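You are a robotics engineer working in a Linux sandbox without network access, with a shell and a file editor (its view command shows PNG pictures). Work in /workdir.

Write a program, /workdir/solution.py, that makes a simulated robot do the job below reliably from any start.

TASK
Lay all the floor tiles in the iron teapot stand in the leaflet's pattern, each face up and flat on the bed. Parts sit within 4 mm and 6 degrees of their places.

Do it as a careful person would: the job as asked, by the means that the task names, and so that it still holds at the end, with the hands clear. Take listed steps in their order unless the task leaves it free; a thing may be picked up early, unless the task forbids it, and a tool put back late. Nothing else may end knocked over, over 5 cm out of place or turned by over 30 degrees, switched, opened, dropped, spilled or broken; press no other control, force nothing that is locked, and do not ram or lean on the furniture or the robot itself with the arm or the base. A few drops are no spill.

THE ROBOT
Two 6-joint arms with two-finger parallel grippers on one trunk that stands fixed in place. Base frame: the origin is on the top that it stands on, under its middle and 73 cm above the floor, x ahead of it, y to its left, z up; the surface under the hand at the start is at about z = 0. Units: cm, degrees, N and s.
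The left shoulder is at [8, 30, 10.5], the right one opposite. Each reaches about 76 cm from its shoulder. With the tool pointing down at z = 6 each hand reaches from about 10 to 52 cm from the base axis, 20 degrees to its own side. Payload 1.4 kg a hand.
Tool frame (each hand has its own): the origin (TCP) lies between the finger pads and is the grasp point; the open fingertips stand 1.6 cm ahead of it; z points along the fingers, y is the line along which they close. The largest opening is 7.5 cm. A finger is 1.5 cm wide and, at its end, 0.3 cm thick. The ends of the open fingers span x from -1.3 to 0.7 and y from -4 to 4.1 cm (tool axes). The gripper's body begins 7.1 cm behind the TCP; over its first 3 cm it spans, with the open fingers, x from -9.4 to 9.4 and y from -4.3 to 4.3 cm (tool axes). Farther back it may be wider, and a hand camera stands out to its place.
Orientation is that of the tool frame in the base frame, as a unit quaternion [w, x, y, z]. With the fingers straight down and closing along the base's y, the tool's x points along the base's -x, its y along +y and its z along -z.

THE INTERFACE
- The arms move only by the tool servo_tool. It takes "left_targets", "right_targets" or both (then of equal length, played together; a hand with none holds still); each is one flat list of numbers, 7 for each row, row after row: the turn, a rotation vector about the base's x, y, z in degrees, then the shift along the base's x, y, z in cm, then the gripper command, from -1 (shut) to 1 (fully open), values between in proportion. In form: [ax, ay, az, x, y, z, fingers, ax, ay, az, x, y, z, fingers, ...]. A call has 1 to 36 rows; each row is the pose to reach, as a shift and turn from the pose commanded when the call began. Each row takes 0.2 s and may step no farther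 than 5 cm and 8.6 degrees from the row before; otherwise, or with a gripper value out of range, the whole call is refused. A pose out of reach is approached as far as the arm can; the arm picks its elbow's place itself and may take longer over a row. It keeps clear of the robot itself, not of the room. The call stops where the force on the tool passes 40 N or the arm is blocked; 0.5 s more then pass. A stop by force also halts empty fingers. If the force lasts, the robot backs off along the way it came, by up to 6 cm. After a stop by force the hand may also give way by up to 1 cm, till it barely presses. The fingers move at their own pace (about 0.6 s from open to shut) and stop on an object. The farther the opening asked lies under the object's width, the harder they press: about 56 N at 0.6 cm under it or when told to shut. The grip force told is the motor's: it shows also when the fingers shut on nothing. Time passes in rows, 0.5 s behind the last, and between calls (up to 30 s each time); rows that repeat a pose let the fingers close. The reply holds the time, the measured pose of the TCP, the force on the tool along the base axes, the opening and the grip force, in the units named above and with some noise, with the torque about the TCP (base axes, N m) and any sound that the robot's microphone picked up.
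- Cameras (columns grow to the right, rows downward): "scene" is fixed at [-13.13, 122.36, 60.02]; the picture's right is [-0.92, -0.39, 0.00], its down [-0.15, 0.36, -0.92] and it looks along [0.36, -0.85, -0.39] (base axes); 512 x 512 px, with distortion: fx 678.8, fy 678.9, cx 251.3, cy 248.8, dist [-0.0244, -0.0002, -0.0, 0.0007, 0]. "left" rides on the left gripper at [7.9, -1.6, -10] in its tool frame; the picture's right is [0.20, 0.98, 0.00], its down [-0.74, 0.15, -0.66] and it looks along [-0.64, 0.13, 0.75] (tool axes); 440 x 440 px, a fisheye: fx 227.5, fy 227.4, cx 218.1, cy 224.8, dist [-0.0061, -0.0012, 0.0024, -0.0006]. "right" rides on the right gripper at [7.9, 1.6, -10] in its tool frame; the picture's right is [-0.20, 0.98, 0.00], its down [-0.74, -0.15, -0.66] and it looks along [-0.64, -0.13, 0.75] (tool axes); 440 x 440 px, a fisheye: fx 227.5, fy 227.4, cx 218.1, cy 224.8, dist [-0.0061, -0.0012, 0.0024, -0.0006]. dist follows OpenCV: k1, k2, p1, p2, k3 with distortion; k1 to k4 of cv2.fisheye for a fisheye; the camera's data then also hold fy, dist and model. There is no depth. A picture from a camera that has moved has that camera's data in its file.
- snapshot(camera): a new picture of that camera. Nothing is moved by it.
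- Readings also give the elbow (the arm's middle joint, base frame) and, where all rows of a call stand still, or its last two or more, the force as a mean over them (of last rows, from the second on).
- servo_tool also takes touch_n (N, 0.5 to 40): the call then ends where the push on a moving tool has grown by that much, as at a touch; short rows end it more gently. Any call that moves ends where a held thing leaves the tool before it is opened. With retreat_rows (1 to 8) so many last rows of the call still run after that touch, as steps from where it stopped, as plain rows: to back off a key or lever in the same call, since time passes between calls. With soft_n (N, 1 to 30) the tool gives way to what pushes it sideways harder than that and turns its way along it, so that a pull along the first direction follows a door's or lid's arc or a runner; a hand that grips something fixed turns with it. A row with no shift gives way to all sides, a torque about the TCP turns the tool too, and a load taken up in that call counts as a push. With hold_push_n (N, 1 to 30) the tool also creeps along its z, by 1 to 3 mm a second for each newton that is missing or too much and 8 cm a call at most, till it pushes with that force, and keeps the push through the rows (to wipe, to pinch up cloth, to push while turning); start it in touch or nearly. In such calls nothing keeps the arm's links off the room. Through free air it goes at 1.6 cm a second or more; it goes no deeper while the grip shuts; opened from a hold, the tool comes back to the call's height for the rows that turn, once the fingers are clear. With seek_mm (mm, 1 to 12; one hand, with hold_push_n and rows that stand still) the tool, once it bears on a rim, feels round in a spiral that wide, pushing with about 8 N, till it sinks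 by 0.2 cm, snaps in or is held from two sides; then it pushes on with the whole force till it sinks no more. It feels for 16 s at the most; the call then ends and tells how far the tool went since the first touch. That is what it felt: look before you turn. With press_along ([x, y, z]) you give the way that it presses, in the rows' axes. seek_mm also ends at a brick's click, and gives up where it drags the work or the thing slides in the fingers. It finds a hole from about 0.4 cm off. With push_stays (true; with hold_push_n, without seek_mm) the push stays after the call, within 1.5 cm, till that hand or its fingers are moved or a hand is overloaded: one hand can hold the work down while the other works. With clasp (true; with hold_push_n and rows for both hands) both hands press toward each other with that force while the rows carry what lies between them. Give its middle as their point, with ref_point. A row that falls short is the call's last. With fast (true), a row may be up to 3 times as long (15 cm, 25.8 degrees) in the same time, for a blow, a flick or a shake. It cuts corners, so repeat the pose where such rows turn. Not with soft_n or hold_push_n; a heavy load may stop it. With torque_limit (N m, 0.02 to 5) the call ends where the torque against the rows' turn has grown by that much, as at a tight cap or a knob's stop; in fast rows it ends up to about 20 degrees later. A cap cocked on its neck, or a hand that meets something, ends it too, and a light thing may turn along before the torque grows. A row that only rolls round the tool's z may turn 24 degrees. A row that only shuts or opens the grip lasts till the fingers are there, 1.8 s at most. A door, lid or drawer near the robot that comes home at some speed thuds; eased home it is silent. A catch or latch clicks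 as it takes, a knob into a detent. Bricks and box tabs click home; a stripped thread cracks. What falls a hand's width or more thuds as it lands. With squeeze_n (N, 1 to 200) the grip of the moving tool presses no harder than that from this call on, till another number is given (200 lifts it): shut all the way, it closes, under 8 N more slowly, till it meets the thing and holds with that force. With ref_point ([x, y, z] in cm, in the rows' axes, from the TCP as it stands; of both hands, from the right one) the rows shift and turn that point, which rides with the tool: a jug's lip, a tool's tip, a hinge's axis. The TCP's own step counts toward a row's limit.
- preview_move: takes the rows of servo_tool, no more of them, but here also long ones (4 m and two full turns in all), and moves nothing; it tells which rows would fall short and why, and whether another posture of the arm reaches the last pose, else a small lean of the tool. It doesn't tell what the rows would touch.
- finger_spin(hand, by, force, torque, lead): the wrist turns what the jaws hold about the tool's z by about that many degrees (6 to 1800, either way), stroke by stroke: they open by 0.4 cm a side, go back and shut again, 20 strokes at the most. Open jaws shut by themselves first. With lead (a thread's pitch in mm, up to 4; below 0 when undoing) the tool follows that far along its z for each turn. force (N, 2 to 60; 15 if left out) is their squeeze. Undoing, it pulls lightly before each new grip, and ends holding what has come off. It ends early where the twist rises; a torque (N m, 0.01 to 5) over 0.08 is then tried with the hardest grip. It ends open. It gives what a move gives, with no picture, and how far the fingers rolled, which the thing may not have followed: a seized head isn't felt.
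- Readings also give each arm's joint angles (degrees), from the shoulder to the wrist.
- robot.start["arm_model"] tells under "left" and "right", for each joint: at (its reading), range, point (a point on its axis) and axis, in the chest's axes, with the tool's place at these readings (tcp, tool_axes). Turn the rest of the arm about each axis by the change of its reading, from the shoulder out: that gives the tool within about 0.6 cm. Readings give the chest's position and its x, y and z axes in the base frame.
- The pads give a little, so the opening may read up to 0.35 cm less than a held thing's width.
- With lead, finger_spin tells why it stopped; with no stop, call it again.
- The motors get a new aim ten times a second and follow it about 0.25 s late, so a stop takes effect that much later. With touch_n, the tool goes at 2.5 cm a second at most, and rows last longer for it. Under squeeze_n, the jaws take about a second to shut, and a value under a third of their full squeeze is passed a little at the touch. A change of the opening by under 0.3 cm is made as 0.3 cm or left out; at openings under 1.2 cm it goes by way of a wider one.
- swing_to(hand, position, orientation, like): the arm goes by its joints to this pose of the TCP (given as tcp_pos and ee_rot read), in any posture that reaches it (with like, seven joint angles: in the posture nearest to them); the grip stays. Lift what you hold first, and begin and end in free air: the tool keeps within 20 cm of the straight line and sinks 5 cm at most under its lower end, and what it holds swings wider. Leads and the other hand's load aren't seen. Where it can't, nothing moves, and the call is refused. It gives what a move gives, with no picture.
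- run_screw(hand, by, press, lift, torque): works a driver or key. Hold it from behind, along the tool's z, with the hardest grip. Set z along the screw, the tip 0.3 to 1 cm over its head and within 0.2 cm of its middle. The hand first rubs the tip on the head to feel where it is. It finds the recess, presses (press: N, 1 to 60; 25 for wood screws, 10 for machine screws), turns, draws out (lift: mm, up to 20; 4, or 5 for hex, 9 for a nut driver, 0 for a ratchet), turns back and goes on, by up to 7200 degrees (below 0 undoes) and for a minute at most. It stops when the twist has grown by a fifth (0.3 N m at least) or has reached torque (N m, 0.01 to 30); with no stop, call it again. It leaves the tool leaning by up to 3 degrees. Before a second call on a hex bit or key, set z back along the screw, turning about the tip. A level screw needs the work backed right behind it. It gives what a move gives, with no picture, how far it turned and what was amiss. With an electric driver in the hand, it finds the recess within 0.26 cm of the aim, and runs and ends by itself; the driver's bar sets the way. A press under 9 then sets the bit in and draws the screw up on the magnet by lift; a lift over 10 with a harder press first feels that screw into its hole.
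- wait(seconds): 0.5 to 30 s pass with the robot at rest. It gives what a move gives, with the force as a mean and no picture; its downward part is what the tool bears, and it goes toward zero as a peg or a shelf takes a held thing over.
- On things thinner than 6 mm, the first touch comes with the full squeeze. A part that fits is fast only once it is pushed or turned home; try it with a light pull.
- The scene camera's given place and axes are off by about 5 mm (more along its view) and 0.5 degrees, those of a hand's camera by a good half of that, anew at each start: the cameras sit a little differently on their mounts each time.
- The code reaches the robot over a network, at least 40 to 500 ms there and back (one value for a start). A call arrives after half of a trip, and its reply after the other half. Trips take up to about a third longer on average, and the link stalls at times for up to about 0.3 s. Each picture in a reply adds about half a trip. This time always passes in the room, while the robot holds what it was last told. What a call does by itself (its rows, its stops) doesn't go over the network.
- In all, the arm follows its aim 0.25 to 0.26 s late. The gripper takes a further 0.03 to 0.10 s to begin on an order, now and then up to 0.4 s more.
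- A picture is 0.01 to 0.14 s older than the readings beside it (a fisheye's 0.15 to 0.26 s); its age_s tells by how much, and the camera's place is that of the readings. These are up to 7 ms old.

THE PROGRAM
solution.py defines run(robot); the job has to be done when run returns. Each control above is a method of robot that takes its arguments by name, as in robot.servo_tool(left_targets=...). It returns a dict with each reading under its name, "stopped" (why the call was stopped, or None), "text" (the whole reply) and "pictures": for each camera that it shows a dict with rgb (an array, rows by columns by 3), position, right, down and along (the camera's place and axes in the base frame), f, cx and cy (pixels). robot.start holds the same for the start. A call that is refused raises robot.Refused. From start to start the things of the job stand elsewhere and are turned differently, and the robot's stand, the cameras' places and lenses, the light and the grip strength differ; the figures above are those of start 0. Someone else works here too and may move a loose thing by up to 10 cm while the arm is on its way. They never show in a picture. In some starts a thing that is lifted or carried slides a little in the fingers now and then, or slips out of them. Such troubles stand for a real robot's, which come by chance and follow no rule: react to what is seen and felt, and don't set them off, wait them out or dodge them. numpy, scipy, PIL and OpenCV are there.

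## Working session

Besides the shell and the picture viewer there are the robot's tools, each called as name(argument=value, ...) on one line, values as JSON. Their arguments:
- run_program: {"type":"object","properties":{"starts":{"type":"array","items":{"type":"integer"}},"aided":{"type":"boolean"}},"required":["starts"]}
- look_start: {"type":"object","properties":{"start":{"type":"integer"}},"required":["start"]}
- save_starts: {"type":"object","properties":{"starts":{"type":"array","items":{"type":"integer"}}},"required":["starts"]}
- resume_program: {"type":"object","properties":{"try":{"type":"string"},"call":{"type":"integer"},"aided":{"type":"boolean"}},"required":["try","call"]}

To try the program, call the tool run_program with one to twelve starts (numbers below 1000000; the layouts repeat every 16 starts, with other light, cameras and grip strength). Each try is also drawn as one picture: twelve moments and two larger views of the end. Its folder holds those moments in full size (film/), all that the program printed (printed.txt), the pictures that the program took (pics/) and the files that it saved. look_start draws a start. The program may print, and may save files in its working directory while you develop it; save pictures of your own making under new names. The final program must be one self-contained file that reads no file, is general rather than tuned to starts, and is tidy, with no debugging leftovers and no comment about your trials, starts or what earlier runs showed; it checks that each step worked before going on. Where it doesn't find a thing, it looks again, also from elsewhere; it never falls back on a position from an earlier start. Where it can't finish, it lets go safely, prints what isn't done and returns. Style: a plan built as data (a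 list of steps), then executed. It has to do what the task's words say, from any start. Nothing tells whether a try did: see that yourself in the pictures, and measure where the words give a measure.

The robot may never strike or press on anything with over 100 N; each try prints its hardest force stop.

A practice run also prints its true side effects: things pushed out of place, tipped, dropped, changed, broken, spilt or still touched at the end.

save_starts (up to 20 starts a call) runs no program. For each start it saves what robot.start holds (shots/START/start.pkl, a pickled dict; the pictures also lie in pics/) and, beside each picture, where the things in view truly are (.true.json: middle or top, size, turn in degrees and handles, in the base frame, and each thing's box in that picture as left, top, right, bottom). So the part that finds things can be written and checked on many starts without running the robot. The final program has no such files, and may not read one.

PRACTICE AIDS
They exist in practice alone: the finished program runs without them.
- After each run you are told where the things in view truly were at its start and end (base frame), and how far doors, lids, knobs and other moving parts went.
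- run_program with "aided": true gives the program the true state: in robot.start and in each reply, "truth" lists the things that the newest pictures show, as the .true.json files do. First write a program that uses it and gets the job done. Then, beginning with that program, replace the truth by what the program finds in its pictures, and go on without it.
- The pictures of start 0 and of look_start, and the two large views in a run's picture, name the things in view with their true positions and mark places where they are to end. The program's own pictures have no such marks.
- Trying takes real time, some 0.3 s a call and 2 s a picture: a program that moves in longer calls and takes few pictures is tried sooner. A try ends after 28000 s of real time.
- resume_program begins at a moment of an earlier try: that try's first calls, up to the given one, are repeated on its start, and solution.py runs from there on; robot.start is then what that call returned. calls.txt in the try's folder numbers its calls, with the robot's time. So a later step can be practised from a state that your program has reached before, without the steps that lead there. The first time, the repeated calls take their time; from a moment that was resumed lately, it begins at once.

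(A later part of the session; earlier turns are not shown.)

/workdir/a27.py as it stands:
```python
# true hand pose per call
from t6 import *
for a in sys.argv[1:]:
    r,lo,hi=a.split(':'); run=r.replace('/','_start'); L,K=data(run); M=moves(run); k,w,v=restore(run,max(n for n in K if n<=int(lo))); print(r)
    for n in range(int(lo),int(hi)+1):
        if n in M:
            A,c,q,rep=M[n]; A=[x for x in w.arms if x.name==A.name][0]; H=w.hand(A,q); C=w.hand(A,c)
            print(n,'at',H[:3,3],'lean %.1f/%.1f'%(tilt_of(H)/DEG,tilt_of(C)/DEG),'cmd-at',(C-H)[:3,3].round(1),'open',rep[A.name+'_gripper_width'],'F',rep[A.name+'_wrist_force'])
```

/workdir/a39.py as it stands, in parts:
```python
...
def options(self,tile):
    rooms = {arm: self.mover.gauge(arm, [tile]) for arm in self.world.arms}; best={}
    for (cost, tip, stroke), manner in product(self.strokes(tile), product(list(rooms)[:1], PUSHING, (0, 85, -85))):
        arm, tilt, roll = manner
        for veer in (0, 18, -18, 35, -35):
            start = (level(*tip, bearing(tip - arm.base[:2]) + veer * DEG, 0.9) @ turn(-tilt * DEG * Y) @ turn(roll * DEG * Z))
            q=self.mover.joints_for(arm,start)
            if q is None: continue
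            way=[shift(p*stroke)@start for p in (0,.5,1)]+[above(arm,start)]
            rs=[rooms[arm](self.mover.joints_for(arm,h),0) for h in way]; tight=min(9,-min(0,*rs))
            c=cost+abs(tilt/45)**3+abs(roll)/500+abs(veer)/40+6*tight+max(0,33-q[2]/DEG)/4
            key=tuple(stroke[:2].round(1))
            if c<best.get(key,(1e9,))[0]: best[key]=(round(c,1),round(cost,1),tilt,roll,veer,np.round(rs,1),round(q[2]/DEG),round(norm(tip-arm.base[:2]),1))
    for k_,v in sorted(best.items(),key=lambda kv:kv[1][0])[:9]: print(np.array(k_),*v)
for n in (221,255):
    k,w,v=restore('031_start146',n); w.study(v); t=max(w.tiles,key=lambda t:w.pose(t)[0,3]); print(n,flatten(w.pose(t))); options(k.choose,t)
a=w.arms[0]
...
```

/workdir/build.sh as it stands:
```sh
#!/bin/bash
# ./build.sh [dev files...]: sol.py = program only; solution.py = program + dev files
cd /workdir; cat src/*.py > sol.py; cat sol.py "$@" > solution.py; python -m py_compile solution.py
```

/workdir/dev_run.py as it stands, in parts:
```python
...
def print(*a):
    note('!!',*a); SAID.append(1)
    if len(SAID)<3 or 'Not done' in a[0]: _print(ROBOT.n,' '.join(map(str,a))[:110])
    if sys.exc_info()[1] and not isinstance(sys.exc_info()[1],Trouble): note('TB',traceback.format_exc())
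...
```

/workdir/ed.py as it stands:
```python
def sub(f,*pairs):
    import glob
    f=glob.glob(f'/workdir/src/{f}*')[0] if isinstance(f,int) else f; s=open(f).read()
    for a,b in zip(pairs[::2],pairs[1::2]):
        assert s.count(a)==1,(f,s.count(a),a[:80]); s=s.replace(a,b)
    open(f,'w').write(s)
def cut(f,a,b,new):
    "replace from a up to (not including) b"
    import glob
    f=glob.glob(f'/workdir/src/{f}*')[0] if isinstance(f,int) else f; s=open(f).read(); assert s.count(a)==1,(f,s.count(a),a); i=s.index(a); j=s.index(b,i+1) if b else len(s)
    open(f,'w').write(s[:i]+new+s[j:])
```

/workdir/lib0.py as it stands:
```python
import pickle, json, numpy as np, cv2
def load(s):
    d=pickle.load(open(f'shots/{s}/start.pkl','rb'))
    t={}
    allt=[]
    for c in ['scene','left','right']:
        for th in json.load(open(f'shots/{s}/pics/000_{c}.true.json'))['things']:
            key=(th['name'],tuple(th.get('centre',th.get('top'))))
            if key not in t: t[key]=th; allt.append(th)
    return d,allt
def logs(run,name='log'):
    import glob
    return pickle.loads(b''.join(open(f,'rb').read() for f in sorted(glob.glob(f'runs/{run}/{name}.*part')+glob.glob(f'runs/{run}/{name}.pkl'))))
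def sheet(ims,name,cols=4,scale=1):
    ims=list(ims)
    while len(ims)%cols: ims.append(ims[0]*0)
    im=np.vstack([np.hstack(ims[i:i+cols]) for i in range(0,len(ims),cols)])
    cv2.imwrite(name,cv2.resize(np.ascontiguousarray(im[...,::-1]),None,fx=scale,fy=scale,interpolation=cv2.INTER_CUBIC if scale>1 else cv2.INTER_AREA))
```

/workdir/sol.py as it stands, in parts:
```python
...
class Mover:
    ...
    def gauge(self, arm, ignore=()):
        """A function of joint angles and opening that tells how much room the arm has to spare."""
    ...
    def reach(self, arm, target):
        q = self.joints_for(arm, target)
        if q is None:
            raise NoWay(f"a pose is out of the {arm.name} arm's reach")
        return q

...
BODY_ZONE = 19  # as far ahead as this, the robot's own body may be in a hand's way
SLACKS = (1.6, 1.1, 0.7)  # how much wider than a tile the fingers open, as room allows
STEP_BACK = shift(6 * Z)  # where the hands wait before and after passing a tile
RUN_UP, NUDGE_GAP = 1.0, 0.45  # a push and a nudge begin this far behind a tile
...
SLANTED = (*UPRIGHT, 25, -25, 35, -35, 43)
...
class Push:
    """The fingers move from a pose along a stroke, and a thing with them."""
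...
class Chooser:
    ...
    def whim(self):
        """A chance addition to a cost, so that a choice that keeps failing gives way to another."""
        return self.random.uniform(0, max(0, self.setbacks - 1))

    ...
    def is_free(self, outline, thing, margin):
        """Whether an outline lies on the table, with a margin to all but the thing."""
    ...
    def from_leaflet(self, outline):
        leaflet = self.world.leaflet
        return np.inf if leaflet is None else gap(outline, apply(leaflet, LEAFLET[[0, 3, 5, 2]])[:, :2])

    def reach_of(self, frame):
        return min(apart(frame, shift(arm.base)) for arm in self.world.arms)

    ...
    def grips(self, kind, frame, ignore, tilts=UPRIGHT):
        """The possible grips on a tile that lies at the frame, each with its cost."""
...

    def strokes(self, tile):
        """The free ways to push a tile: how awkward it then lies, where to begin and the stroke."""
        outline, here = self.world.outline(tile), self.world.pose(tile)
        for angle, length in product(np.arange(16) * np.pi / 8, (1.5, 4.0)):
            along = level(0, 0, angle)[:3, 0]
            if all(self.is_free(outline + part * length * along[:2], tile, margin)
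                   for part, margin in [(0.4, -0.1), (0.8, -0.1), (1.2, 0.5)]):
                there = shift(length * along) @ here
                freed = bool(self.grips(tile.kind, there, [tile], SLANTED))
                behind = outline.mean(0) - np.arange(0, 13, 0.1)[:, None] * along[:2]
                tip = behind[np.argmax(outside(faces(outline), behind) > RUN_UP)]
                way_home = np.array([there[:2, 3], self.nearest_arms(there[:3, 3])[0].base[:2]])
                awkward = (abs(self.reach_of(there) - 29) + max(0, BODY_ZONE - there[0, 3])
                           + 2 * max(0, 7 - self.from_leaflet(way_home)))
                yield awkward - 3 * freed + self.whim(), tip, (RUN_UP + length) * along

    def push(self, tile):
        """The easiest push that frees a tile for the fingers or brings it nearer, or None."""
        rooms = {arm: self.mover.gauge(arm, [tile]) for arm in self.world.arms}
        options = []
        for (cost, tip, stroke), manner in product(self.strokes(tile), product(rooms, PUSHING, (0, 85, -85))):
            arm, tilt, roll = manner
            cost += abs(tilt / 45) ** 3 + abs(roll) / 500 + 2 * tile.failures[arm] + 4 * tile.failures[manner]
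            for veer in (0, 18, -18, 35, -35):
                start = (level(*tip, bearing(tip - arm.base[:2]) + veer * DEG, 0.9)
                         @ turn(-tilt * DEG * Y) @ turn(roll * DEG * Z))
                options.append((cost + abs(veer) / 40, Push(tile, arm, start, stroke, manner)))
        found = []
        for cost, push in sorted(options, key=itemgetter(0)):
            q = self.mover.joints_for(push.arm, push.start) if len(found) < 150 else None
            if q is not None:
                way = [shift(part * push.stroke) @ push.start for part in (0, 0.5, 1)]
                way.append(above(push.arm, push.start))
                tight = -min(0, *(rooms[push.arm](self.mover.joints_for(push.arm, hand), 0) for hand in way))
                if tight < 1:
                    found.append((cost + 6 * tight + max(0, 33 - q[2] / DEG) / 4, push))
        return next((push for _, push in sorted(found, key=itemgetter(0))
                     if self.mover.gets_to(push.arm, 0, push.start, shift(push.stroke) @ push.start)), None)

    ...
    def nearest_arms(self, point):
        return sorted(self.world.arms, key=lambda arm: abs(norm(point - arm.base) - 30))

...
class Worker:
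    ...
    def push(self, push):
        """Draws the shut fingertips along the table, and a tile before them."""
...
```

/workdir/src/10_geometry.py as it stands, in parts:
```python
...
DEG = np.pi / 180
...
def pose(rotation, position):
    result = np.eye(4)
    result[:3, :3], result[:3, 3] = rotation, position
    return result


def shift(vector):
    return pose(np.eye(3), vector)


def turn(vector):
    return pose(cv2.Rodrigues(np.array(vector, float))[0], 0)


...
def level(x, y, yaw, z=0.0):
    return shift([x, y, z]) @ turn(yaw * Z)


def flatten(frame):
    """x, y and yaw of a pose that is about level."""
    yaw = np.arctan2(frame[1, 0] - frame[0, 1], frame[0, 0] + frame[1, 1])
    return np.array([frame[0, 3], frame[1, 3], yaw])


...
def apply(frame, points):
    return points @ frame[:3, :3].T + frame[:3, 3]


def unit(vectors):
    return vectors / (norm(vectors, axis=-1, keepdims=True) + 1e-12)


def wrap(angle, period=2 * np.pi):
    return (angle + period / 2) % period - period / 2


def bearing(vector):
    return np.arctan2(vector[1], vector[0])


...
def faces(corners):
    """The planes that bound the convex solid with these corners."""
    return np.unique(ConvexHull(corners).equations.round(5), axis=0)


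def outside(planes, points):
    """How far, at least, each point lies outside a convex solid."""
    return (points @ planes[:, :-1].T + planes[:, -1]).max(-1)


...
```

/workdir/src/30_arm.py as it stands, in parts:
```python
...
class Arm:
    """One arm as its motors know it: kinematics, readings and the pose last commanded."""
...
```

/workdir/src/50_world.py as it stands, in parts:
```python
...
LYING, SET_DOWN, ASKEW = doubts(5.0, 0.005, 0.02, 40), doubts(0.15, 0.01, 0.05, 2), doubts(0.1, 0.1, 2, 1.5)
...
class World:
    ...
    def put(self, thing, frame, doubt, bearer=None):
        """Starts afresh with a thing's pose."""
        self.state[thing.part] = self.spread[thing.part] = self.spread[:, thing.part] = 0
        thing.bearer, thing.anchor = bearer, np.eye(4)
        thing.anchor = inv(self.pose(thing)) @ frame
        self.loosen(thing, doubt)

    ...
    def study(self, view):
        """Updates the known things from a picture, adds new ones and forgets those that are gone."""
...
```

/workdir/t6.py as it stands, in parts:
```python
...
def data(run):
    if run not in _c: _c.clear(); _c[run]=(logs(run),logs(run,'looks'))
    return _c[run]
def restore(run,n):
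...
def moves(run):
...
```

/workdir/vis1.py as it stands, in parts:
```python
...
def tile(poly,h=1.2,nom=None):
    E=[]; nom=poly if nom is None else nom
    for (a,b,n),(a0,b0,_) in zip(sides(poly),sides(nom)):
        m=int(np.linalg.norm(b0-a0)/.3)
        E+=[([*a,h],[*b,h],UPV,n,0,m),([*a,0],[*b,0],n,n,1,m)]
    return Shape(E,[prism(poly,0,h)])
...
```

View /workdir/v/a.png

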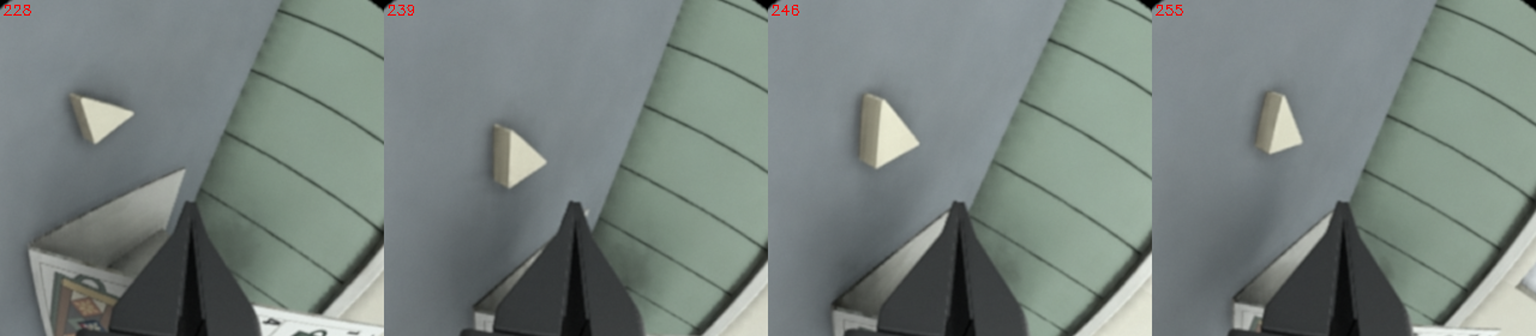

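```bash
cd /workdir && python3 - <<'E'
from ed import *
cut(70,'    def strokes(self, tile):','    def push(self, tile):','''    def awkwardness(self, frame):
        """How badly a tile lies there: near or far, close to the robot's body or behind the leaflet."""
        way_home = np.array([frame[:2, 3], self.nearest_arms(frame[:3, 3])[0].base[:2]])
        return (abs(self.reach_of(frame) - 29) + 2 * max(0, self.reach_of(frame) - FAR_OUT)
                + max(0, BODY_ZONE - frame[0, 3]) + 2 * max(0, 7 - self.from_leaflet(way_home)))

    def strokes(self, tile):
        """The free ways to push a tile: how awkward it then lies, where to begin and the stroke."""
        outline, here = self.world.outline(tile), self.world.pose(tile)
        for angle, length in product(np.arange(16) * np.pi / 8, (1.5, 4.0)):
            along = level(0, 0, angle)[:3, 0]
            there = shift(length * along) @ here
            if self.reach_of(there) < max(self.reach_of(here), FAR_OUT) and all(
                    self.is_free(outline + part * length * along[:2], tile, margin)
                    for part, margin in [(0.4, -0.1), (0.8, -0.1), (1.2, 0.5)]):
                freed = bool(self.grips(tile.kind, there, [tile], SLANTED))
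                behind = outline.mean(0) - np.arange(0, 13, 0.1)[:, None] * along[:2]
                tip = behind[np.argmax(outside(faces(outline), behind) > RUN_UP)]
                tip += np.clip(self.reach_of(level(*tip, 0)) - FULL_STRETCH, 0, 0.6) * along[:2]
                yield self.awkwardness(there) - 3 * freed + self.whim(), tip, (RUN_UP + length) * along

''')
sub(70,'''                         @ turn(-tilt * DEG * Y) @ turn(roll * DEG * Z))
                options.append((cost + abs(veer) / 40, Push(tile, arm, start, stroke, manner)))
''','''                         @ turn(-tilt * DEG * Y) @ turn(roll * DEG * Z))
                slant = across @ start[:3, 2] / start[2, 2]  # the fingers meet the tile above their tips
                start = shift(-0.5 * slant * across) @ start
                options.append((cost + abs(veer) / 40, Push(tile, arm, start, stroke, manner)))
''','''            arm, tilt, roll = manner
''','''            (arm, tilt, roll), across = manner, unit(np.cross(Z, stroke))
''','''SLACKS = (1.6''','''FAR_OUT, FULL_STRETCH = 69, 74.5  # distances from an arm's foot
SLACKS = (1.6''')
E
./build.sh; cat > a40.py <<'E'
from t6 import *
for run,n in (('031_start146',221),('031_start146',239),('031_start146',255),('031_start130',232)):
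    k,w,v=restore(run,n); w.study(v); t=max(w.tiles,key=lambda t:w.pose(t)[0,3]); Arm.balks_at=lambda *a:False
    print(run,n)
    for i in range(4):
        p=k.choose.push(t)
        if not p: print('none'); break
        q=k.mover.reach(p.arm,p.start)
        print(' ',flatten(w.pose(t))[:2],p.stroke[:2],p.manner[1:],'veer %.0f'%(wrap(bearing(-p.start[:3,2])-bearing(p.start[:3,3]-p.arm.base))/DEG),'elbow %.0f'%(q[2]/DEG),'room %.1f'%k.mover.gauge(p.arm,[t])(q,0))
        w.put(t,shift(p.stroke-unit(p.stroke))@w.pose(t),SET_DOWN)
E
python3 a40.py
```

```text
031_start146 221
  [77.99 22.97] [-4.62  1.91] (68, -85) veer -35 elbow 36 room -0.7
  [74.29 24.5 ] [-3.54  3.54] (58, -85) veer -35 elbow 42 room 0.6
  [71.46 27.33] [-4.62  1.91] (45, 85) veer -0 elbow 40 room 0.6
  [67.77 28.86] [-5.  0.] (35, 85) veer 0 elbow 45 room 0.7
031_start146 239
  [79.49 26.28] [-4.62  1.91] (68, -85) veer -35 elbow 29 room -0.6
  [75.79 27.81] [-5.  0.] (52, -85) veer -18 elbow 39 room 0.6
  [71.79 27.81] [-4.62  1.91] (45, 85) veer -0 elbow 44 room 0.6
  [68.09 29.34] [-5.  0.] (35, 85) veer 0 elbow 44 room 0.7
031_start146 255
  [80.68 29.41] [-5.  0.] (66, -85) veer -18 elbow 31 room -0.2
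  [76.68 29.41] [-5.  0.] (58, 85) veer 0 elbow 41 room 0.1
  [72.68 29.41] [-5.  0.] (45, 85) veer 0 elbow 39 room 0.6
  [68.68 29.41] [-5.  0.] (35, 85) veer 18 elbow 47 room 0.7
031_start130 232
  [78.16 23.02] [-4.62  1.91] (66, -85) veer -35 elbow 29 room -0.8
  [74.47 24.55] [-3.54  3.54] (58, -85) veer -35 elbow 41 room 0.6
  [71.64 27.38] [-4.62  1.91] (45, 85) veer -0 elbow 39 room 0.6
  [67.94 28.91] [-5.  0.] (35, 85) veer 0 elbow 43 room 0.7
```

```bash
cd /workdir && echo "del PLAN[2:]" > dev_gather.py && ./build.sh dev_log.py dev_run.py dev_gather.py; for s in 128 129 130 131 132 133 136 140 143 152; do echo "== $s"; grep -E "!!|TB|^ *[0-9]+ set_right|   set_right|   inspect" runs/031_start$s/trace.txt | cut -c1-215 | sed 's/lay the //; s/the held thing left.*/SLIP/'; done
```

```text
== 128
 228 set_right long border [-0.13 -0.08  0.    0.01  0.03]
 251   set_right [ 0.09 -0.02  0.01  0.02 -0.05]
 505 !! red flower at (7.2, 0): the left hand can't come down to a red flower
 661 !! large triangle at (3.6, 1.82): a large triangle doesn't lie as it was last seen
== 129
 399 set_right long border [0.11 0.01 0.   0.01 0.24]
 421   set_right [-0.01 -0.02 -0.    0.01  0.27]
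1113 set_right small triangle [ 0.05 -0.18 -0.    0.02 -0.13]
1135   set_right [ 0.02 -0.04 -0.    0.02 -0.29]
== 130
 295 !! fetch the far tiles: a small triangle isn't to be seen where it lay
 721 !! small triangle at (-9.885, 2.685): the fingers missed a small triangle
1014 !! large triangle at (3.6, -1.82): the left arm stopped: stopped in row 6 (left hand): SLIP
== 131
 438 set_right long border [-0.15  0.31  0.    0.01 -0.35]
 460 !! long border at (0, -4.7): the right arm stopped: it fell short
 769 set_right small triangle [0.06 0.38 0.   0.02 0.78]
 787 !! small triangle at (-9.885, -2.685): the right arm stopped: it fell short
1142 set_right small triangle [-0.15 -0.12  0.    0.03 -0.04]
1164   set_right [-0.13 -0.06 -0.    0.03  0.16]
1167 set_right short border [-0.28  0.05  0.01  0.03 -0.01]
1189   set_right [-0.04  0.06  0.    0.03  0.87]
== 132
 887 set_right small triangle [-0.12 -0.12  0.    0.01 -0.02]
 907   set_right [-0.03 -0.05  0.    0.01  0.07]
== 133
 265 !! short border at (11.9, 0): a short border isn't to be seen where it lay
 526 set_right small triangle [-0.1  -0.12 -0.    0.02  0.32]
 551   set_right [ 0.02 -0.09 -0.    0.02  0.19]
 614 !! red flower at (-7.2, 0): the right arm stopped: stopped in row 7 (right hand): SLIP
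 864 set_right small triangle [ 0.12 -0.15 -0.01  0.04  0.06]
 884   set_right [ 0.01 -0.07 -0.    0.04 -0.39]
== 136
 173 !! long border at (0, -4.7): the right hand can't come down to a long border
 208 !! long border at (0, -4.7): a long border isn't to be seen where it lay
 822 set_right small triangle [ 0.09 -0.13 -0.01  0.04 -0.09]
 842   set_right [ 0.03 -0.03 -0.    0.04  0.11]
 842 set_right small triangle [-0.09 -0.17 -0.01  0.04  0.18]
 862   set_right [-0.03 -0.09 -0.    0.03 -0.09]
== 140
 861 !! large triangle at (-3.6, -1.82): the left arm has no free way
 891 !! large triangle at (-3.6, -1.82): the right arm has no free way
 928 !! large triangle at (-3.6, -1.82): the right arm has no free way
 943 !! large triangle at (-3.6, -1.82): the right hand can't come down to a large triangle
1073 set_right small triangle [ 0.07 -0.15  0.    0.01 -0.05]
1099   set_right [ 0.12 -0.04  0.    0.01 -0.15]
== 143
 161 !! long border at (0, -4.7): it doesn't go in
 427 !! small triangle at (-9.885, -2.685): the left hand can't come down to a small triangle
 472 set_right small triangle [-0.04 -0.17  0.01  0.02  0.37]
 496   set_right [-0.02 -0.03 -0.    0.02  0.3 ]
 588 !! large triangle at (3.6, 1.82): a large triangle doesn't lie as it was last seen
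 654 set_right large triangle [0.19 0.09 0.01 0.02 0.31]
 674   set_right [-0.12 -0.06 -0.    0.02  0.16]
== 152
 178 !! long border at (0, -4.7): the right hand can't come down to a long border
 646 !! large triangle at (3.6, -1.82): the right arm stopped: stopped in row 6 (right hand): SLIP
 855 set_right small triangle [ 0.08 -0.15 -0.01  0.04  0.03]
 875   set_right [ 0.03 -0.03 -0.    0.04 -0.02]
 875 set_right small triangle [-0.12 -0.15 -0.01  0.04  0.17]
 895   set_right [-0.07 -0.1  -0.    0.03 -0.06]
```

run_program(starts=[146,114,162,178,194,129,147])

```text
start 146: the program ran to its end; ended at 879 s after 396 calls; force stops 0; side effects: none; picture: runs/032_start146/film.png
truly, at the start (base frame, cm): iron teapot stand middle [42.0, 17.2, 1.1], turned -134.0 degrees; long border tile middle [55.2, 15.5, 0.6], turned -135.0 degrees; long border tile middle [32.0, 22.4, 0.6], turned 44.0 degrees; short border tile middle [44.2, 40.3, 0.6], turned -42.0 degrees; short border tile middle [28.7, -21.6, 0.6], turned -156.0 degrees; small triangle tile middle [59.3, 37.5, 0.6], turned 122.0 degrees; small triangle tile middle [79.0, 23.8, 0.6], turned 122.0 degrees; small triangle tile middle [18.0, -21.3, 0.6], turned 29.0 degrees; small triangle tile middle [17.2, 1.6, 0.6], turned -150.0 degrees; large triangle tile middle [49.4, 60.0, 0.6], turned 17.0 degrees; large triangle tile middle [34.0, 47.0, 0.6], turned 15.0 degrees; large triangle tile middle [18.3, 25.6, 0.6], turned 147.0 degrees; large triangle tile middle [0.1, 15.1, 0.6], turned 72.0 degrees; flower tile middle [77.4, 42.2, 0.6], turned 115.0 degrees; flower tile middle [22.6, -5.1, 0.6], turned -62.0 degrees; flower tile middle [70.2, 35.7, 0.6], turned 119.0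 degrees
truly, at the end (base frame, cm): iron teapot stand middle [42.0, 17.2, 1.1], turned -134.0 degrees; long border tile middle [55.2, 15.5, 0.6], turned -135.0 degrees; long border tile middle [32.0, 22.4, 0.6], turned 44.0 degrees; short border tile middle [44.2, 40.3, 0.6], turned -42.0 degrees; short border tile middle [28.7, -21.6, 0.6], turned -156.0 degrees; small triangle tile middle [40.7, 35.3, 0.6], turned 92.0 degrees; small triangle tile middle [52.0, 32.3, 0.6], turned 81.0 degrees; small triangle tile middle [18.0, -21.3, 0.6], turned 29.0 degrees; small triangle tile middle [17.2, 1.6, 0.6], turned -150.0 degrees; large triangle tile middle [35.5, 40.2, 0.6], turned 17.0 degrees; large triangle tile middle [34.0, 47.0, 0.6], turned 15.0 degrees; large triangle tile middle [18.3, 25.6, 0.6], turned 147.0 degrees; large triangle tile middle [0.1, 15.1, 0.6], turned 72.0 degrees; flower tile middle [28.4, 41.1, 0.6], turned 51.0 degrees; flower tile middle [22.6, -5.1, 0.6], turned -62.0 degrees; flower tile middle [33.2, 32.6, 0.6], turned 174.0 degrees
real 1302 cpu 302

start 114: the program ran to its end; ended at 799 s after 368 calls; force stops 0; side effects: none; picture: runs/032_start114/film.png
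truly, at the start (base frame, cm): iron teapot stand middle [42.0, 17.2, 1.1], turned -134.0 degrees; long border tile middle [55.2, 15.5, 0.6], turned -135.0 degrees; long border tile middle [32.0, 22.4, 0.6], turned 44.0 degrees; short border tile middle [44.2, 40.3, 0.6], turned -42.0 degrees; short border tile middle [28.7, -21.6, 0.6], turned -156.0 degrees; small triangle tile middle [59.3, 37.5, 0.6], turned 122.0 degrees; small triangle tile middle [79.0, 23.8, 0.6], turned 122.0 degrees; small triangle tile middle [18.0, -21.3, 0.6], turned 29.0 degrees; small triangle tile middle [17.2, 1.6, 0.6], turned -150.0 degrees; large triangle tile middle [49.4, 60.0, 0.6], turned 17.0 degrees; large triangle tile middle [34.0, 47.0, 0.6], turned 15.0 degrees; large triangle tile middle [18.3, 25.6, 0.6], turned 147.0 degrees; large triangle tile middle [0.1, 15.1, 0.6], turned 72.0 degrees; flower tile middle [77.4, 42.2, 0.6], turned 115.0 degrees; flower tile middle [22.6, -5.1, 0.6], turned -62.0 degrees; flower tile middle [70.2, 35.7, 0.6], turned 119.0 degrees
truly, at the end (base frame, cm): iron teapot stand middle [42.0, 17.2, 1.1], turned -134.0 degrees; long border tile middle [55.2, 15.5, 0.6], turned -135.0 degrees; long border tile middle [28.8, 16.4, 0.6], turned 44.0 degrees; short border tile middle [44.2, 40.3, 0.6], turned -42.0 degrees; short border tile middle [28.7, -21.6, 0.6], turned -156.0 degrees; small triangle tile middle [40.6, 35.3, 0.6], turned 93.0 degrees; small triangle tile middle [28.3, 25.3, 0.6], turned -101.0 degrees; small triangle tile middle [18.0, -21.3, 0.6], turned 29.0 degrees; small triangle tile middle [17.2, 1.6, 0.6], turned -150.0 degrees; large triangle tile middle [35.4, 40.1, 0.6], turned 17.0 degrees; large triangle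 tile middle [34.0, 47.0, 0.6], turned 15.0 degrees; large triangle tile middle [18.3, 25.6, 0.6], turned 147.0 degrees; large triangle tile middle [0.1, 15.1, 0.6], turned 72.0 degrees; flower tile middle [28.0, 40.1, 0.6], turned 50.0 degrees; flower tile middle [22.6, -5.1, 0.6], turned -62.0 degrees; flower tile middle [33.1, 32.6, 0.6], turned 174.0 degrees
real 1263 cpu 289

start 162: the program ran to its end; ended at 831 s after 405 calls; force stops 0; side effects: none; picture: runs/032_start162/film.png
truly, at the start (base frame, cm): iron teapot stand middle [42.0, 17.2, 1.1], turned -134.0 degrees; long border tile middle [55.2, 15.5, 0.6], turned -135.0 degrees; long border tile middle [32.0, 22.4, 0.6], turned 44.0 degrees; short border tile middle [44.2, 40.3, 0.6], turned -42.0 degrees; short border tile middle [28.7, -21.6, 0.6], turned -156.0 degrees; small triangle tile middle [59.3, 37.5, 0.6], turned 122.0 degrees; small triangle tile middle [79.0, 23.8, 0.6], turned 122.0 degrees; small triangle tile middle [18.0, -21.3, 0.6], turned 29.0 degrees; small triangle tile middle [17.2, 1.6, 0.6], turned -150.0 degrees; large triangle tile middle [49.4, 60.0, 0.6], turned 17.0 degrees; large triangle tile middle [34.0, 47.0, 0.6], turned 15.0 degrees; large triangle tile middle [18.3, 25.6, 0.6], turned 147.0 degrees; flower tile middle [77.4, 42.2, 0.6], turned 115.0 degrees; flower tile middle [22.6, -5.1, 0.6], turned -62.0 degrees; flower tile middle [70.2, 35.7, 0.6], turned 119.0 degrees; tile leaflet middle [63.9, -0.7, 13.3], turned -131.0 degrees
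truly, at the end (base frame, cm): iron teapot stand middle [42.0, 17.2, 1.1], turned -134.0 degrees; long border tile middle [55.2, 15.5, 0.6], turned -135.0 degrees; long border tile middle [32.0, 22.4, 0.6], turned 44.0 degrees; short border tile middle [44.2, 40.3, 0.6], turned -42.0 degrees; short border tile middle [28.7, -21.6, 0.6], turned -156.0 degrees; small triangle tile middle [40.5, 35.7, 0.6], turned 93.0 degrees; small triangle tile middle [28.3, 25.5, 0.6], turned -98.0 degrees; small triangle tile middle [18.0, -21.3, 0.6], turned 29.0 degrees; small triangle tile middle [17.2, 1.6, 0.6], turned -150.0 degrees; large triangle tile middle [35.4, 40.3, 0.6], turned 17.0 degrees; large triangle tile middle [34.0, 47.0, 0.6], turned 15.0 degrees; large triangle tile middle [18.3, 25.6, 0.6], turned 147.0 degrees; large triangle tile middle [0.1, 15.1, 0.6], turned 72.0 degrees; flower tile middle [28.7, 41.0, 0.6], turned 50.0 degrees; flower tile middle [22.6, -5.1, 0.6], turned -62.0 degrees; flower tile middle [33.2, 32.9, 0.6], turned 114.0 degrees
77 fetch the far tiles: the left arm stopped: stopped in row 7 (left hand): the held thing left the tool; the com
real 1250 cpu 286

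start 178: the program ran to its end; ended at 722 s after 326 calls; force stops 0; side effects: none; picture: runs/032_start178/film.png
truly, at the start (base frame, cm): iron teapot stand middle [42.0, 17.2, 1.1], turned -134.0 degrees; long border tile middle [55.2, 15.5, 0.6], turned -135.0 degrees; long border tile middle [32.0, 22.4, 0.6], turned 44.0 degrees; short border tile middle [44.2, 40.3, 0.6], turned -42.0 degrees; short border tile middle [28.7, -21.6, 0.6], turned -156.0 degrees; small triangle tile middle [59.3, 37.5, 0.6], turned 122.0 degrees; small triangle tile middle [79.0, 23.8, 0.6], turned 122.0 degrees; small triangle tile middle [18.0, -21.3, 0.6], turned 29.0 degrees; small triangle tile middle [17.2, 1.6, 0.6], turned -150.0 degrees; large triangle tile middle [49.4, 60.0, 0.6], turned 17.0 degrees; large triangle tile middle [34.0, 47.0, 0.6], turned 15.0 degrees; large triangle tile middle [18.3, 25.6, 0.6], turned 147.0 degrees; large triangle tile middle [0.1, 15.1, 0.6], turned 72.0 degrees; flower tile middle [77.4, 42.2, 0.6], turned 115.0 degrees; flower tile middle [22.6, -5.1, 0.6], turned -62.0 degrees; flower tile middle [70.2, 35.7, 0.6], turned 119.0 degrees
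truly, at the end (base frame, cm): iron teapot stand middle [35.7, 11.9, 1.1], turned -133.0 degrees; long border tile middle [55.2, 15.5, 0.6], turned -135.0 degrees; long border tile middle [32.0, 22.4, 0.6], turned 44.0 degrees; short border tile middle [44.2, 40.3, 0.6], turned -42.0 degrees; short border tile middle [28.7, -21.6, 0.6], turned -156.0 degrees; small triangle tile middle [40.7, 35.2, 0.6], turned 93.0 degrees; small triangle tile middle [20.8, 12.6, 0.6], turned -122.0 degrees; small triangle tile middle [18.0, -21.3, 0.6], turned 29.0 degrees; small triangle tile middle [17.5, 1.4, 0.6], turned -150.0 degrees; large triangle tile middle [35.3, 40.1, 0.6], turned 16.0 degrees; large triangle tile middle [18.3, 25.6, 0.6], turned 147.0 degrees; large triangle tile middle [0.1, 15.1, 0.6], turned 72.0 degrees; flower tile middle [25.5, 42.7, 0.6], turned 51.0 degrees; flower tile middle [22.6, -5.1, 0.6], turned -62.0 degrees; flower tile middle [30.6, 32.7, 0.6], turned 143.0 degrees
307 fetch the far tiles: the spot for a small triangle is taken
real 1170 cpu 262

start 194: the program ran to its end; ended at 936 s after 433 calls; force stops 0; side effects: none; picture: runs/032_start194/film.png
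truly, at the start (base frame, cm): iron teapot stand middle [42.0, 17.2, 1.1], turned -134.0 degrees; long border tile middle [55.2, 15.5, 0.6], turned -135.0 degrees; long border tile middle [32.0, 22.4, 0.6], turned 44.0 degrees; short border tile middle [44.2, 40.3, 0.6], turned -42.0 degrees; short border tile middle [28.7, -21.6, 0.6], turned -156.0 degrees; small triangle tile middle [59.3, 37.5, 0.6], turned 122.0 degrees; small triangle tile middle [79.0, 23.8, 0.6], turned 122.0 degrees; small triangle tile middle [18.0, -21.3, 0.6], turned 29.0 degrees; large triangle tile middle [49.4, 60.0, 0.6], turned 17.0 degrees; large triangle tile middle [34.0, 47.0, 0.6], turned 15.0 degrees; large triangle tile middle [18.3, 25.6, 0.6], turned 147.0 degrees; large triangle tile middle [0.1, 15.1, 0.6], turned 72.0 degrees; flower tile middle [77.4, 42.2, 0.6], turned 115.0 degrees; flower tile middle [22.6, -5.1, 0.6], turned -62.0 degrees; flower tile middle [70.2, 35.7, 0.6], turned 119.0 degrees; tile leaflet middle [63.9, -0.7, 13.3], turned -131.0 degrees
truly, at the end (base frame, cm): iron teapot stand middle [42.0, 17.2, 1.1], turned -134.0 degrees; long border tile middle [55.2, 15.5, 0.6], turned -135.0 degrees; long border tile middle [32.0, 22.4, 0.6], turned 44.0 degrees; short border tile middle [44.2, 40.3, 0.6], turned -42.0 degrees; short border tile middle [28.7, -21.6, 0.6], turned -156.0 degrees; small triangle tile middle [40.7, 35.5, 0.6], turned 97.0 degrees; small triangle tile middle [51.8, 31.7, 0.6], turned 91.0 degrees; small triangle tile middle [18.0, -21.3, 0.6], turned 29.0 degrees; large triangle tile middle [35.3, 40.3, 0.6], turned 17.0 degrees; large triangle tile middle [34.0, 47.0, 0.6], turned 15.0 degrees; large triangle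 tile middle [18.3, 25.6, 0.6], turned 147.0 degrees; large triangle tile middle [0.1, 15.1, 0.6], turned 72.0 degrees; flower tile middle [28.1, 40.4, 0.6], turned 51.0 degrees; flower tile middle [22.6, -5.1, 0.6], turned -62.0 degrees; flower tile middle [32.9, 32.8, 0.6], turned 114.0 degrees
105 fetch the far tiles: the fingers missed a small triangle
405 fetch the far tiles: a small triangle isn't to be seen where it lay
real 1400 cpu 359

start 129: the program ran to its end; ended at 1180 s after 550 calls; force stops 0; side effects: none; picture: runs/032_start129/film.png
truly, at the start (base frame, cm): iron teapot stand middle [40.9, 14.4, 1.1], turned -136.0 degrees; long border tile middle [48.9, 8.6, 0.6], turned -137.0 degrees; long border tile middle [27.3, 36.8, 0.6], turned -121.0 degrees; short border tile middle [65.1, 36.1, 0.6], turned -56.0 degrees; short border tile middle [21.9, -3.5, 0.6], turned -79.0 degrees; small triangle tile middle [72.3, 30.3, 0.6], turned -126.0 degrees; small triangle tile middle [33.2, 25.6, 0.6], turned -105.0 degrees; small triangle tile middle [17.5, -13.8, 0.6], turned 56.0 degrees; small triangle tile middle [26.8, 17.6, 0.6], turned 92.0 degrees; large triangle tile middle [78.7, 28.0, 0.6], turned 67.0 degrees; large triangle tile middle [50.2, 46.0, 0.6], turned 17.0 degrees; large triangle tile middle [11.7, -10.1, 0.6], turned -126.0 degrees; large triangle tile middle [8.4, 4.6, 0.6], turned 46.0 degrees; flower tile middle [38.6, 54.4, 0.6], turned -155.0 degrees; flower tile middle [22.7, -18.4, 0.6], turned 152.0 degrees; flower tile middle [59.5, 58.0, 0.6], turned -26.0 degrees
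truly, at the end (base frame, cm): iron teapot stand middle [40.9, 14.4, 1.1], turned -136.0 degrees; long border tile middle [48.8, 8.5, 0.6], turned -137.0 degrees; long border tile middle [27.2, 36.8, 0.6], turned -121.0 degrees; short border tile middle [40.5, 36.9, 0.6], turned -62.0 degrees; short border tile middle [21.9, -3.5, 0.6], turned -79.0 degrees; small triangle tile middle [58.9, 29.3, 0.6], turned -126.0 degrees; small triangle tile middle [33.2, 25.6, 0.6], turned -105.0 degrees; small triangle tile middle [17.5, -13.8, 0.6], turned 56.0 degrees; small triangle tile middle [26.8, 17.6, 0.6], turned 92.0 degrees; large triangle tile middle [22.6, 12.2, 0.6], turned -173.0 degrees; large triangle tile middle [50.2, 46.0, 0.6], turned 17.0 degrees; large triangle tile middle [11.7, -10.1, 0.6], turned -126.0 degrees; large triangle tile middle [8.4, 4.6, 0.6], turned 46.0 degrees; flower tile middle [38.6, 54.4, 0.6], turned -155.0 degrees; flower tile middle [22.7, -18.4, 0.6], turned 152.0 degrees; flower tile middle [32.8, 34.3, 0.6], turned -28.0 degrees
real 1534 cpu 376

start 147: the program ran to its end; ended at 674 s after 327 calls; force stops 0; side effects: none; picture: runs/032_start147/film.png
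truly, at the start (base frame, cm): iron teapot stand middle [40.0, -14.8, 1.1], turned -39.0 degrees; long border tile middle [53.2, -10.4, 0.6], turned -45.0 degrees; long border tile middle [34.6, -39.3, 0.6], turned -163.0 degrees; short border tile middle [16.0, -18.0, 0.6], turned 153.0 degrees; short border tile middle [59.7, -42.5, 0.6], turned -153.0 degrees; small triangle tile middle [8.0, 5.4, 0.6], turned 70.0 degrees; small triangle tile middle [15.2, 2.6, 0.6], turned -27.0 degrees; small triangle tile middle [67.3, -35.1, 0.6], turned 128.0 degrees; small triangle tile middle [68.8, -46.5, 0.6], turned -110.0 degrees; large triangle tile middle [29.5, 6.5, 0.6], turned -132.0 degrees; large triangle tile middle [30.5, -26.0, 0.6], turned -88.0 degrees; large triangle tile middle [75.8, -22.0, 0.6], turned -39.0 degrees; large triangle tile middle [64.0, -28.0, 0.6], turned 12.0 degrees; flower tile middle [36.6, 17.2, 0.6], turned -44.0 degrees; flower tile middle [42.9, -49.6, 0.6], turned -128.0 degrees; flower tile middle [15.5, 15.7, 0.6], turned 22.0 degrees
truly, at the end (base frame, cm): iron teapot stand middle [40.0, -14.8, 1.1], turned -39.0 degrees; long border tile middle [53.2, -10.4, 0.6], turned -45.0 degrees; long border tile middle [34.6, -39.3, 0.6], turned -163.0 degrees; short border tile middle [16.0, -18.0, 0.6], turned 153.0 degrees; short border tile middle [37.9, -30.9, 0.6], turned 177.0 degrees; small triangle tile middle [8.0, 5.4, 0.6], turned 70.0 degrees; small triangle tile middle [15.2, 2.6, 0.6], turned -27.0 degrees; small triangle tile middle [35.1, -25.8, 0.6], turned 138.0 degrees; small triangle tile middle [54.1, -41.4, 0.6], turned -110.0 degrees; large triangle tile middle [29.5, 6.5, 0.6], turned -132.0 degrees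; large triangle tile middle [30.5, -26.0, 0.6], turned -88.0 degrees; large triangle tile middle [33.0, -45.9, 0.6], turned -41.0 degrees; large triangle tile middle [37.9, -43.4, 0.6], turned 42.0 degrees; flower tile middle [36.6, 17.2, 0.6], turned -44.0 degrees; flower tile middle [42.9, -49.6, 0.6], turned -128.0 degrees; flower tile middle [15.5, 15.7, 0.6], turned 22.0 degrees
real 1205 cpu 289
```

```bash
cd /workdir && python3 tr.py 031/131 | sed 's/SLIP\[[^]]*\]//g' | sed -n '8,40p' | grep -v push | cut -c1-260; python3 a27.py 031/131:420:462 | cut -c1-110; python3 - <<'E'
import lib0
L=lib0.logs('031_start131'); print(L[460][2]['text'][:400])
E
```

```text
321 large r25: ok
349 long r0: goal 0.0,-1.8 si 0.6,-0.0,1 un -0.1,-0.3,1 sl -0.0,-0.4,2 | 0.1,0.1,2 => -0.1,-0.5 -0.1
391 long r-12: goal -0.0,1.8 si 0.9,3.3,-0  un 1.3,3.8,-0 sl 0.3,2.3,-0  sl 0.3,2.0,-1  | 0.4,2.6,-1 => -1.5,3.1 -0.3 [438 SR -1.5,3.1 [-0.35] [460 the right arm stopped: it fell short]
470 short r0: goal 0.4,-0.0 si 0.7,0.8,6 un 0.2,0.7,7 sl 0.5,0.5,7 si 0.3,0.8,1 un 0.5,0.2,2 sl 0.5,0.1,2 | 0.0,0.3,2 => -0.7,0.3 -0.2
516 short r-12: ok
541 short r0: goal -0.1,-0.0 si 0.4,0.7,0 un 0.0,-0.5,4 sl 0.5,1.0,4 | 0.4,0.5,4 => 0.1,0.5 0.1
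586 small r0: goal -2.1,-2.9 si -1.5,-0.1,4 un -2.2,-0.4,5 sl 0.3,0.3,6 | -0.2,0.1,6 => -0.6,0.6 0.1
621 small r0: goal -2.2,2.6 si -1.9,4.4,6 un -1.5,3.1,9 sl 0.0,0.4,8 | -0.7,0.1,8 => -0.0,0.2 -0.3
675 small r0: goal 1.7,-2.3 si 2.8,-0.9,4 un 3.0,-1.8,5 sl 0.3,0.4,5 | 0.5,0.4,5 => 0.5,0.5 -1.1
724 small r-12: goal 2.1,3.1 si 2.8,4.7,7 un 2.8,4.8,7 sl 0.1,-0.3,8 | 0.2,-0.0,8 => 0.6,3.8 0.8 [769 SR 0.6,3.8 [0.78] [787 the right arm stopped: it fell short]
799 red r0: goal -1.6,0.3 si -0.8,3.4,1 un -0.2,2.0,2 sl 0.0,0.5,2 sl -0.0,0.0,2 | -0.5,0.4,2 => -0.9,0.8 -0.4
841 red l0: ok
869 red r0: goal 3.3,0.3 si 4.8,3.0,1 un 5.0,2.3,2 sl 0.1,-0.2,2 | 0.5,-0.4,2 => 0.9,-0.1 -0.1
911 large r0: goal -2.9,-1.0 si -2.1,0.9,5 un -2.5,-0.4,9 sl 0.5,0.2,9 | 0.1,0.6,9 => 0.1,0.5 -0.0
947 large r0:    goal -1.4,1.1 si -0.4,2.4,4  un -0.4,1.2,8 sl 0.5,-0.6,8  | 0.4,-0.3,8 => -0.3,-0.2 -0.2
987 large r0: goal 1.9,-1.3 si 2.5,-0.2,5 un 1.6,-0.6,8 sl -0.1,-0.4,8 | -0.2,-0.4,8 => -0.3,-0.4 0.3
1032 large r0:    goal 1.7,1.0 si 2.8,2.9,2  un 1.9,2.1,6 sl -0.0,-0.1,6  | 0.6,-0.2,6 => 0.1,-0.4 -0.5
1089 blue r12: goal -0.0,-0.1 si 0.6,1.1,7 un -0.1,0.8,11 sl 0.1,-0.2,11 si 0.5,0.9,7 un -0.7,0.2,11 | -0.1,-0.0,12 => -0.1,0.3 0.1 [c red 45.3,-20.3] [1142 SR -1.5,-1.2 [-0.04] [c small 49.3,-20.0] -> -1.3,-0.6 [0.16]] [c red 45.4,-20.3] [1167 SR -2.8,0.5 [-0
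031/131
420 at [ 42.73 -12.25   2.51] lean 12.2/13.3 cmd-at [-0.2  0.2 -0.4] open 2.09 F [-4.7, -1.7, -0.9]
421 at [ 42.67 -12.26   2.16] lean 12.5/13.7 cmd-at [-0.2  0.2 -0.5] open 2.09 F [-4.6, -1.8, -0.6]
422 at [ 42.66 -12.27   2.07] lean 12.5/14.1 cmd-at [-0.3  0.2 -0.8] open 2.09 F [-5.2, -1.5, 0.9]
424 at [ 42.66 -12.3    2.22] lean 12.5/12.1 cmd-at [0.2 0.4 1.4] open 2.09 F [-2.9, -0.4, -3.9]
425 at [ 42.69 -12.29   2.28] lean 12.5/12.0 cmd-at [0.2 0.4 1.5] open 2.09 F [1.3, 0.3, -2.5]
426 at [ 42.79 -12.24   2.2 ] lean 12.3/12.3 cmd-at [0.2 0.4 0.6] open 2.09 F [-2.9, -0.5, -2.7]
427 at [ 42.85 -12.23   2.18] lean 12.2/12.0 cmd-at [0.4 0.5 0.6] open 2.07 F [-2.0, -0.3, -1.6]
428 at [ 42.84 -12.21   2.17] lean 12.1/11.8 cmd-at [0.5 0.6 0.5] open 2.07 F [-5.0, -2.2, -1.1]
430 at [ 42.8  -12.22   2.19] lean 12.2/12.1 cmd-at [0.3 0.4 0.5] open 2.07 F [-6.1, -1.8, -3.5]
431 at [ 42.89 -12.26   2.17] lean 12.0/11.9 cmd-at [0.4 0.6 0.5] open 2.07 F [-3.1, -0.4, -1.3]
432 at [ 42.92 -12.17   2.16] lean 12.0/11.7 cmd-at [0.5 0.6 0.5] open 2.07 F [1.4, 0.5, -0.4]
434 at [ 42.69 -12.45   2.17] lean 12.2/11.7 cmd-at [0.7 0.9 0.4] open 2.75 F [-4.1, -3.1, -1.6]
435 at [ 42.82 -12.38   3.54] lean 11.4/10.9 cmd-at [0.2 0.3 1.4] open 2.77 F [2.3, -0.2, -1.2]
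436 at [ 42.73 -12.49   6.03] lean 11.6/11.6 cmd-at [0.1 0.2 0.7] open 2.77 F [-2.7, -1.4, -1.4]
437 at [ 42.76 -12.52   6.17] lean 11.6/11.6 cmd-at [0.1 0.2 0.6] open 7.46 F [0.2, -0.1, -1.1]
439 at [ 42.73 -12.47   6.36] lean 11.6/11.6 cmd-at [0.1 0.2 0.4] open 2.97 F [-0.9, 0.4, -0.8]
441 at [ 42.43 -13.53   6.27] lean 6.5/7.2 cmd-at [ 0.1 -0.  -0.5] open 2.97 F [-6.5, -3.4, -2.3]
444 at [ 42.65 -13.49   4.51] lean 6.4/6.1 cmd-at [-0.   0.1  0.9] open 2.97 F [7.4, 3.3, 0.8]
445 at [ 42.5  -13.55   5.21] lean 6.1/6.1 cmd-at [0.1 0.1 0.2] open 2.97 F [-3.3, -1.0, -1.0]
446 at [ 42.14 -13.71   3.  ] lean 8.2/8.9 cmd-at [ 0.   0.1 -0.8] open 2.97 F [-6.6, -3.5, 0.8]
447 at [ 42.14 -13.62   2.95] lean 8.1/9.6 cmd-at [-0.1 -0.1 -1.2] open 2.97 F [-4.6, -2.4, 1.8]
448 at [ 42.15 -13.68   3.23] lean 7.9/7.3 cmd-at [0.  0.3 0.4] open 2.97 F [-1.3, -0.8, -0.4]
449 at [ 42.06 -13.57   3.16] lean 7.9/8.6 cmd-at [-0.1  0.1 -0.6] open 2.97 F [-3.3, -1.6, -0.7]
450 at [ 42.02 -13.61   2.99] lean 8.1/9.3 cmd-at [-0.2  0.1 -1. ] open 2.97 F [-5.8, -3.2, 1.7]
451 at [ 42.02 -13.57   2.97] lean 8.2/9.6 cmd-at [-0.2  0.1 -1.2] open 2.97 F [-7.0, -3.9, 2.6]
452 at [ 42.02 -13.52   2.97] lean 8.2/9.8 cmd-at [-0.2 -0.  -1.3] open 2.97 F [-2.4, -1.6, 2.9]
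453 at [ 42.02 -13.64   3.1 ] lean 8.3/9.8 cmd-at [-0.2  0.1 -1.5] open 3.28 F [-0.1, -0.1, 2.4]
454 at [ 41.95 -13.66   3.13] lean 8.5/9.8 cmd-at [-0.2  0.1 -1.5] open 3.67 F [-0.5, -0.6, 0.1]
455 at [ 41.93 -13.67   3.15] lean 8.6/9.8 cmd-at [-0.1  0.1 -1.5] open 3.96 F [3.5, 1.8, 2.7]
456 at [ 42.17 -13.55   4.71] lean 7.0/5.6 cmd-at [0.1 0.3 1.2] open 3.96 F [2.6, 1.3, -0.8]
457 at [ 42.08 -13.6    6.57] lean 7.0/6.7 cmd-at [-0.   0.2  0.2] open 3.96 F [-3.9, -1.5, -2.6]
458 at [ 42.08 -13.59   6.58] lean 7.0/6.7 cmd-at [-0.   0.2  0.2] open 7.48 F [-0.8, -0.5, -0.4]
460 at [ 42.08 -10.27   8.56] lean 3.0/0.9 cmd-at [0.5 1.5 1.6] open 7.48 F [-0.4, -0.5, -2.1]
462 at [ 29.06 -30.    12.92] lean 1.0/1.1 cmd-at [-0.1 -0.6 -1. ] open 7.48 F [4.1, 0.2, 2.0]
t: 1192.5
left_tcp_pos: [12.26, 40.75, 13.21]
left_ee_rot: [0.0, -0.502, 0.865, 0.003]
left_wrist_force: [-0.2, -1.6, 0.5]
left_wrist_torque: [0.02, 0.03, 0.03]
left_gripper_width: 7.5
left_grasp_force: 0.0
left_joint angles: [-59.6, -23.1, 0.0, 121.3, 81.7, 90.3, 0.7]
left_elbow: [1.8, 22.79, 34.81]
right_tcp_pos: [42.11, -8.81, 10.02]
right_ee_rot: [-0.012, -0.684, 0.73, 0.0]
right_wrist_force: 
```

```bash
cd /workdir && python3 - <<'E'
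from t6 import *
import json,glob
run='031_start131'; L,K=data(run)
for n in (460,787): print(L[n][2]['text'].split('chest axes')[1][50:400])
print(flatten(K[max(K)]['leaflet'])/[1,1,DEG], apply(K[max(K)]['leaflet'],np.array([0,9.65,0])))
for f in glob.glob('shots/3/pics/*.true.json'):
    for t in (lambda j:j if isinstance(j,list) else j.get('things',[]))(json.load(open(f))):
        if 'leaflet' in str(t): print(t)
M=moves(run); k,w,v=restore(run,438); a=w.arms[1]
for n in (419,422,426,428,432,434,437,460,760,762,764,787):
    if n in M: print(n,M[n][1]/DEG,(M[n][1]-M[n][2])/DEG,'%.1f'%k.mover.gauge(a,w.things)(M[n][2],2))
E
```

```text
0]]
0]]
[ 52.54  -6.67 -46.19] [59.51  0.01 -0.  ]
422 [17.65 46.91 64.71 76.35 78.7  55.21] [ 0.06  1.67 -0.54  0.53 -0.71  0.01] 1.8
426 [17.72 44.6  64.6  75.59 78.71 55.32] [ 0.15 -0.57 -0.39 -0.22 -0.7   0.13] 2.0
428 [17.91 44.6  64.61 74.69 78.71 55.47] [ 0.28 -0.57 -0.4  -0.94 -0.78  0.37] 1.9
432 [17.96 44.66 64.65 74.44 78.81 55.61] [ 0.27 -0.51 -0.32 -1.05 -0.79  0.31] 1.9
434 [17.96 44.66 64.65 74.44 78.81 55.61] [ 0.44 -0.53 -0.34 -1.76 -1.08  0.41] 1.9
437 [17.36 42.96 58.2  83.29 79.23 55.18] [ 0.07 -0.36 -0.72  0.39 -0.47  0.08] 5.9
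460 [ 36.67  43.57  46.03  89.78  89.15 -61.82] [  1.49  -0.05  -4.2    2.27  -1.06 -10.73] 7.4
760 [ 2.67 37.09 76.63 63.23 76.06 86.88] [-0.99 -2.49  4.27 -4.65 -1.84  0.58] 2.8
762 [ 2.88 38.62 76.47 62.18 76.02 87.28] [-1.13 -0.97  4.07 -4.62 -1.98  0.48] 2.8
787 [  21.07   46.24   68.29   77.97   95.06 -111.11] [ 0.18  3.83  3.08 -3.64  0.96  1.49] 2.9
```

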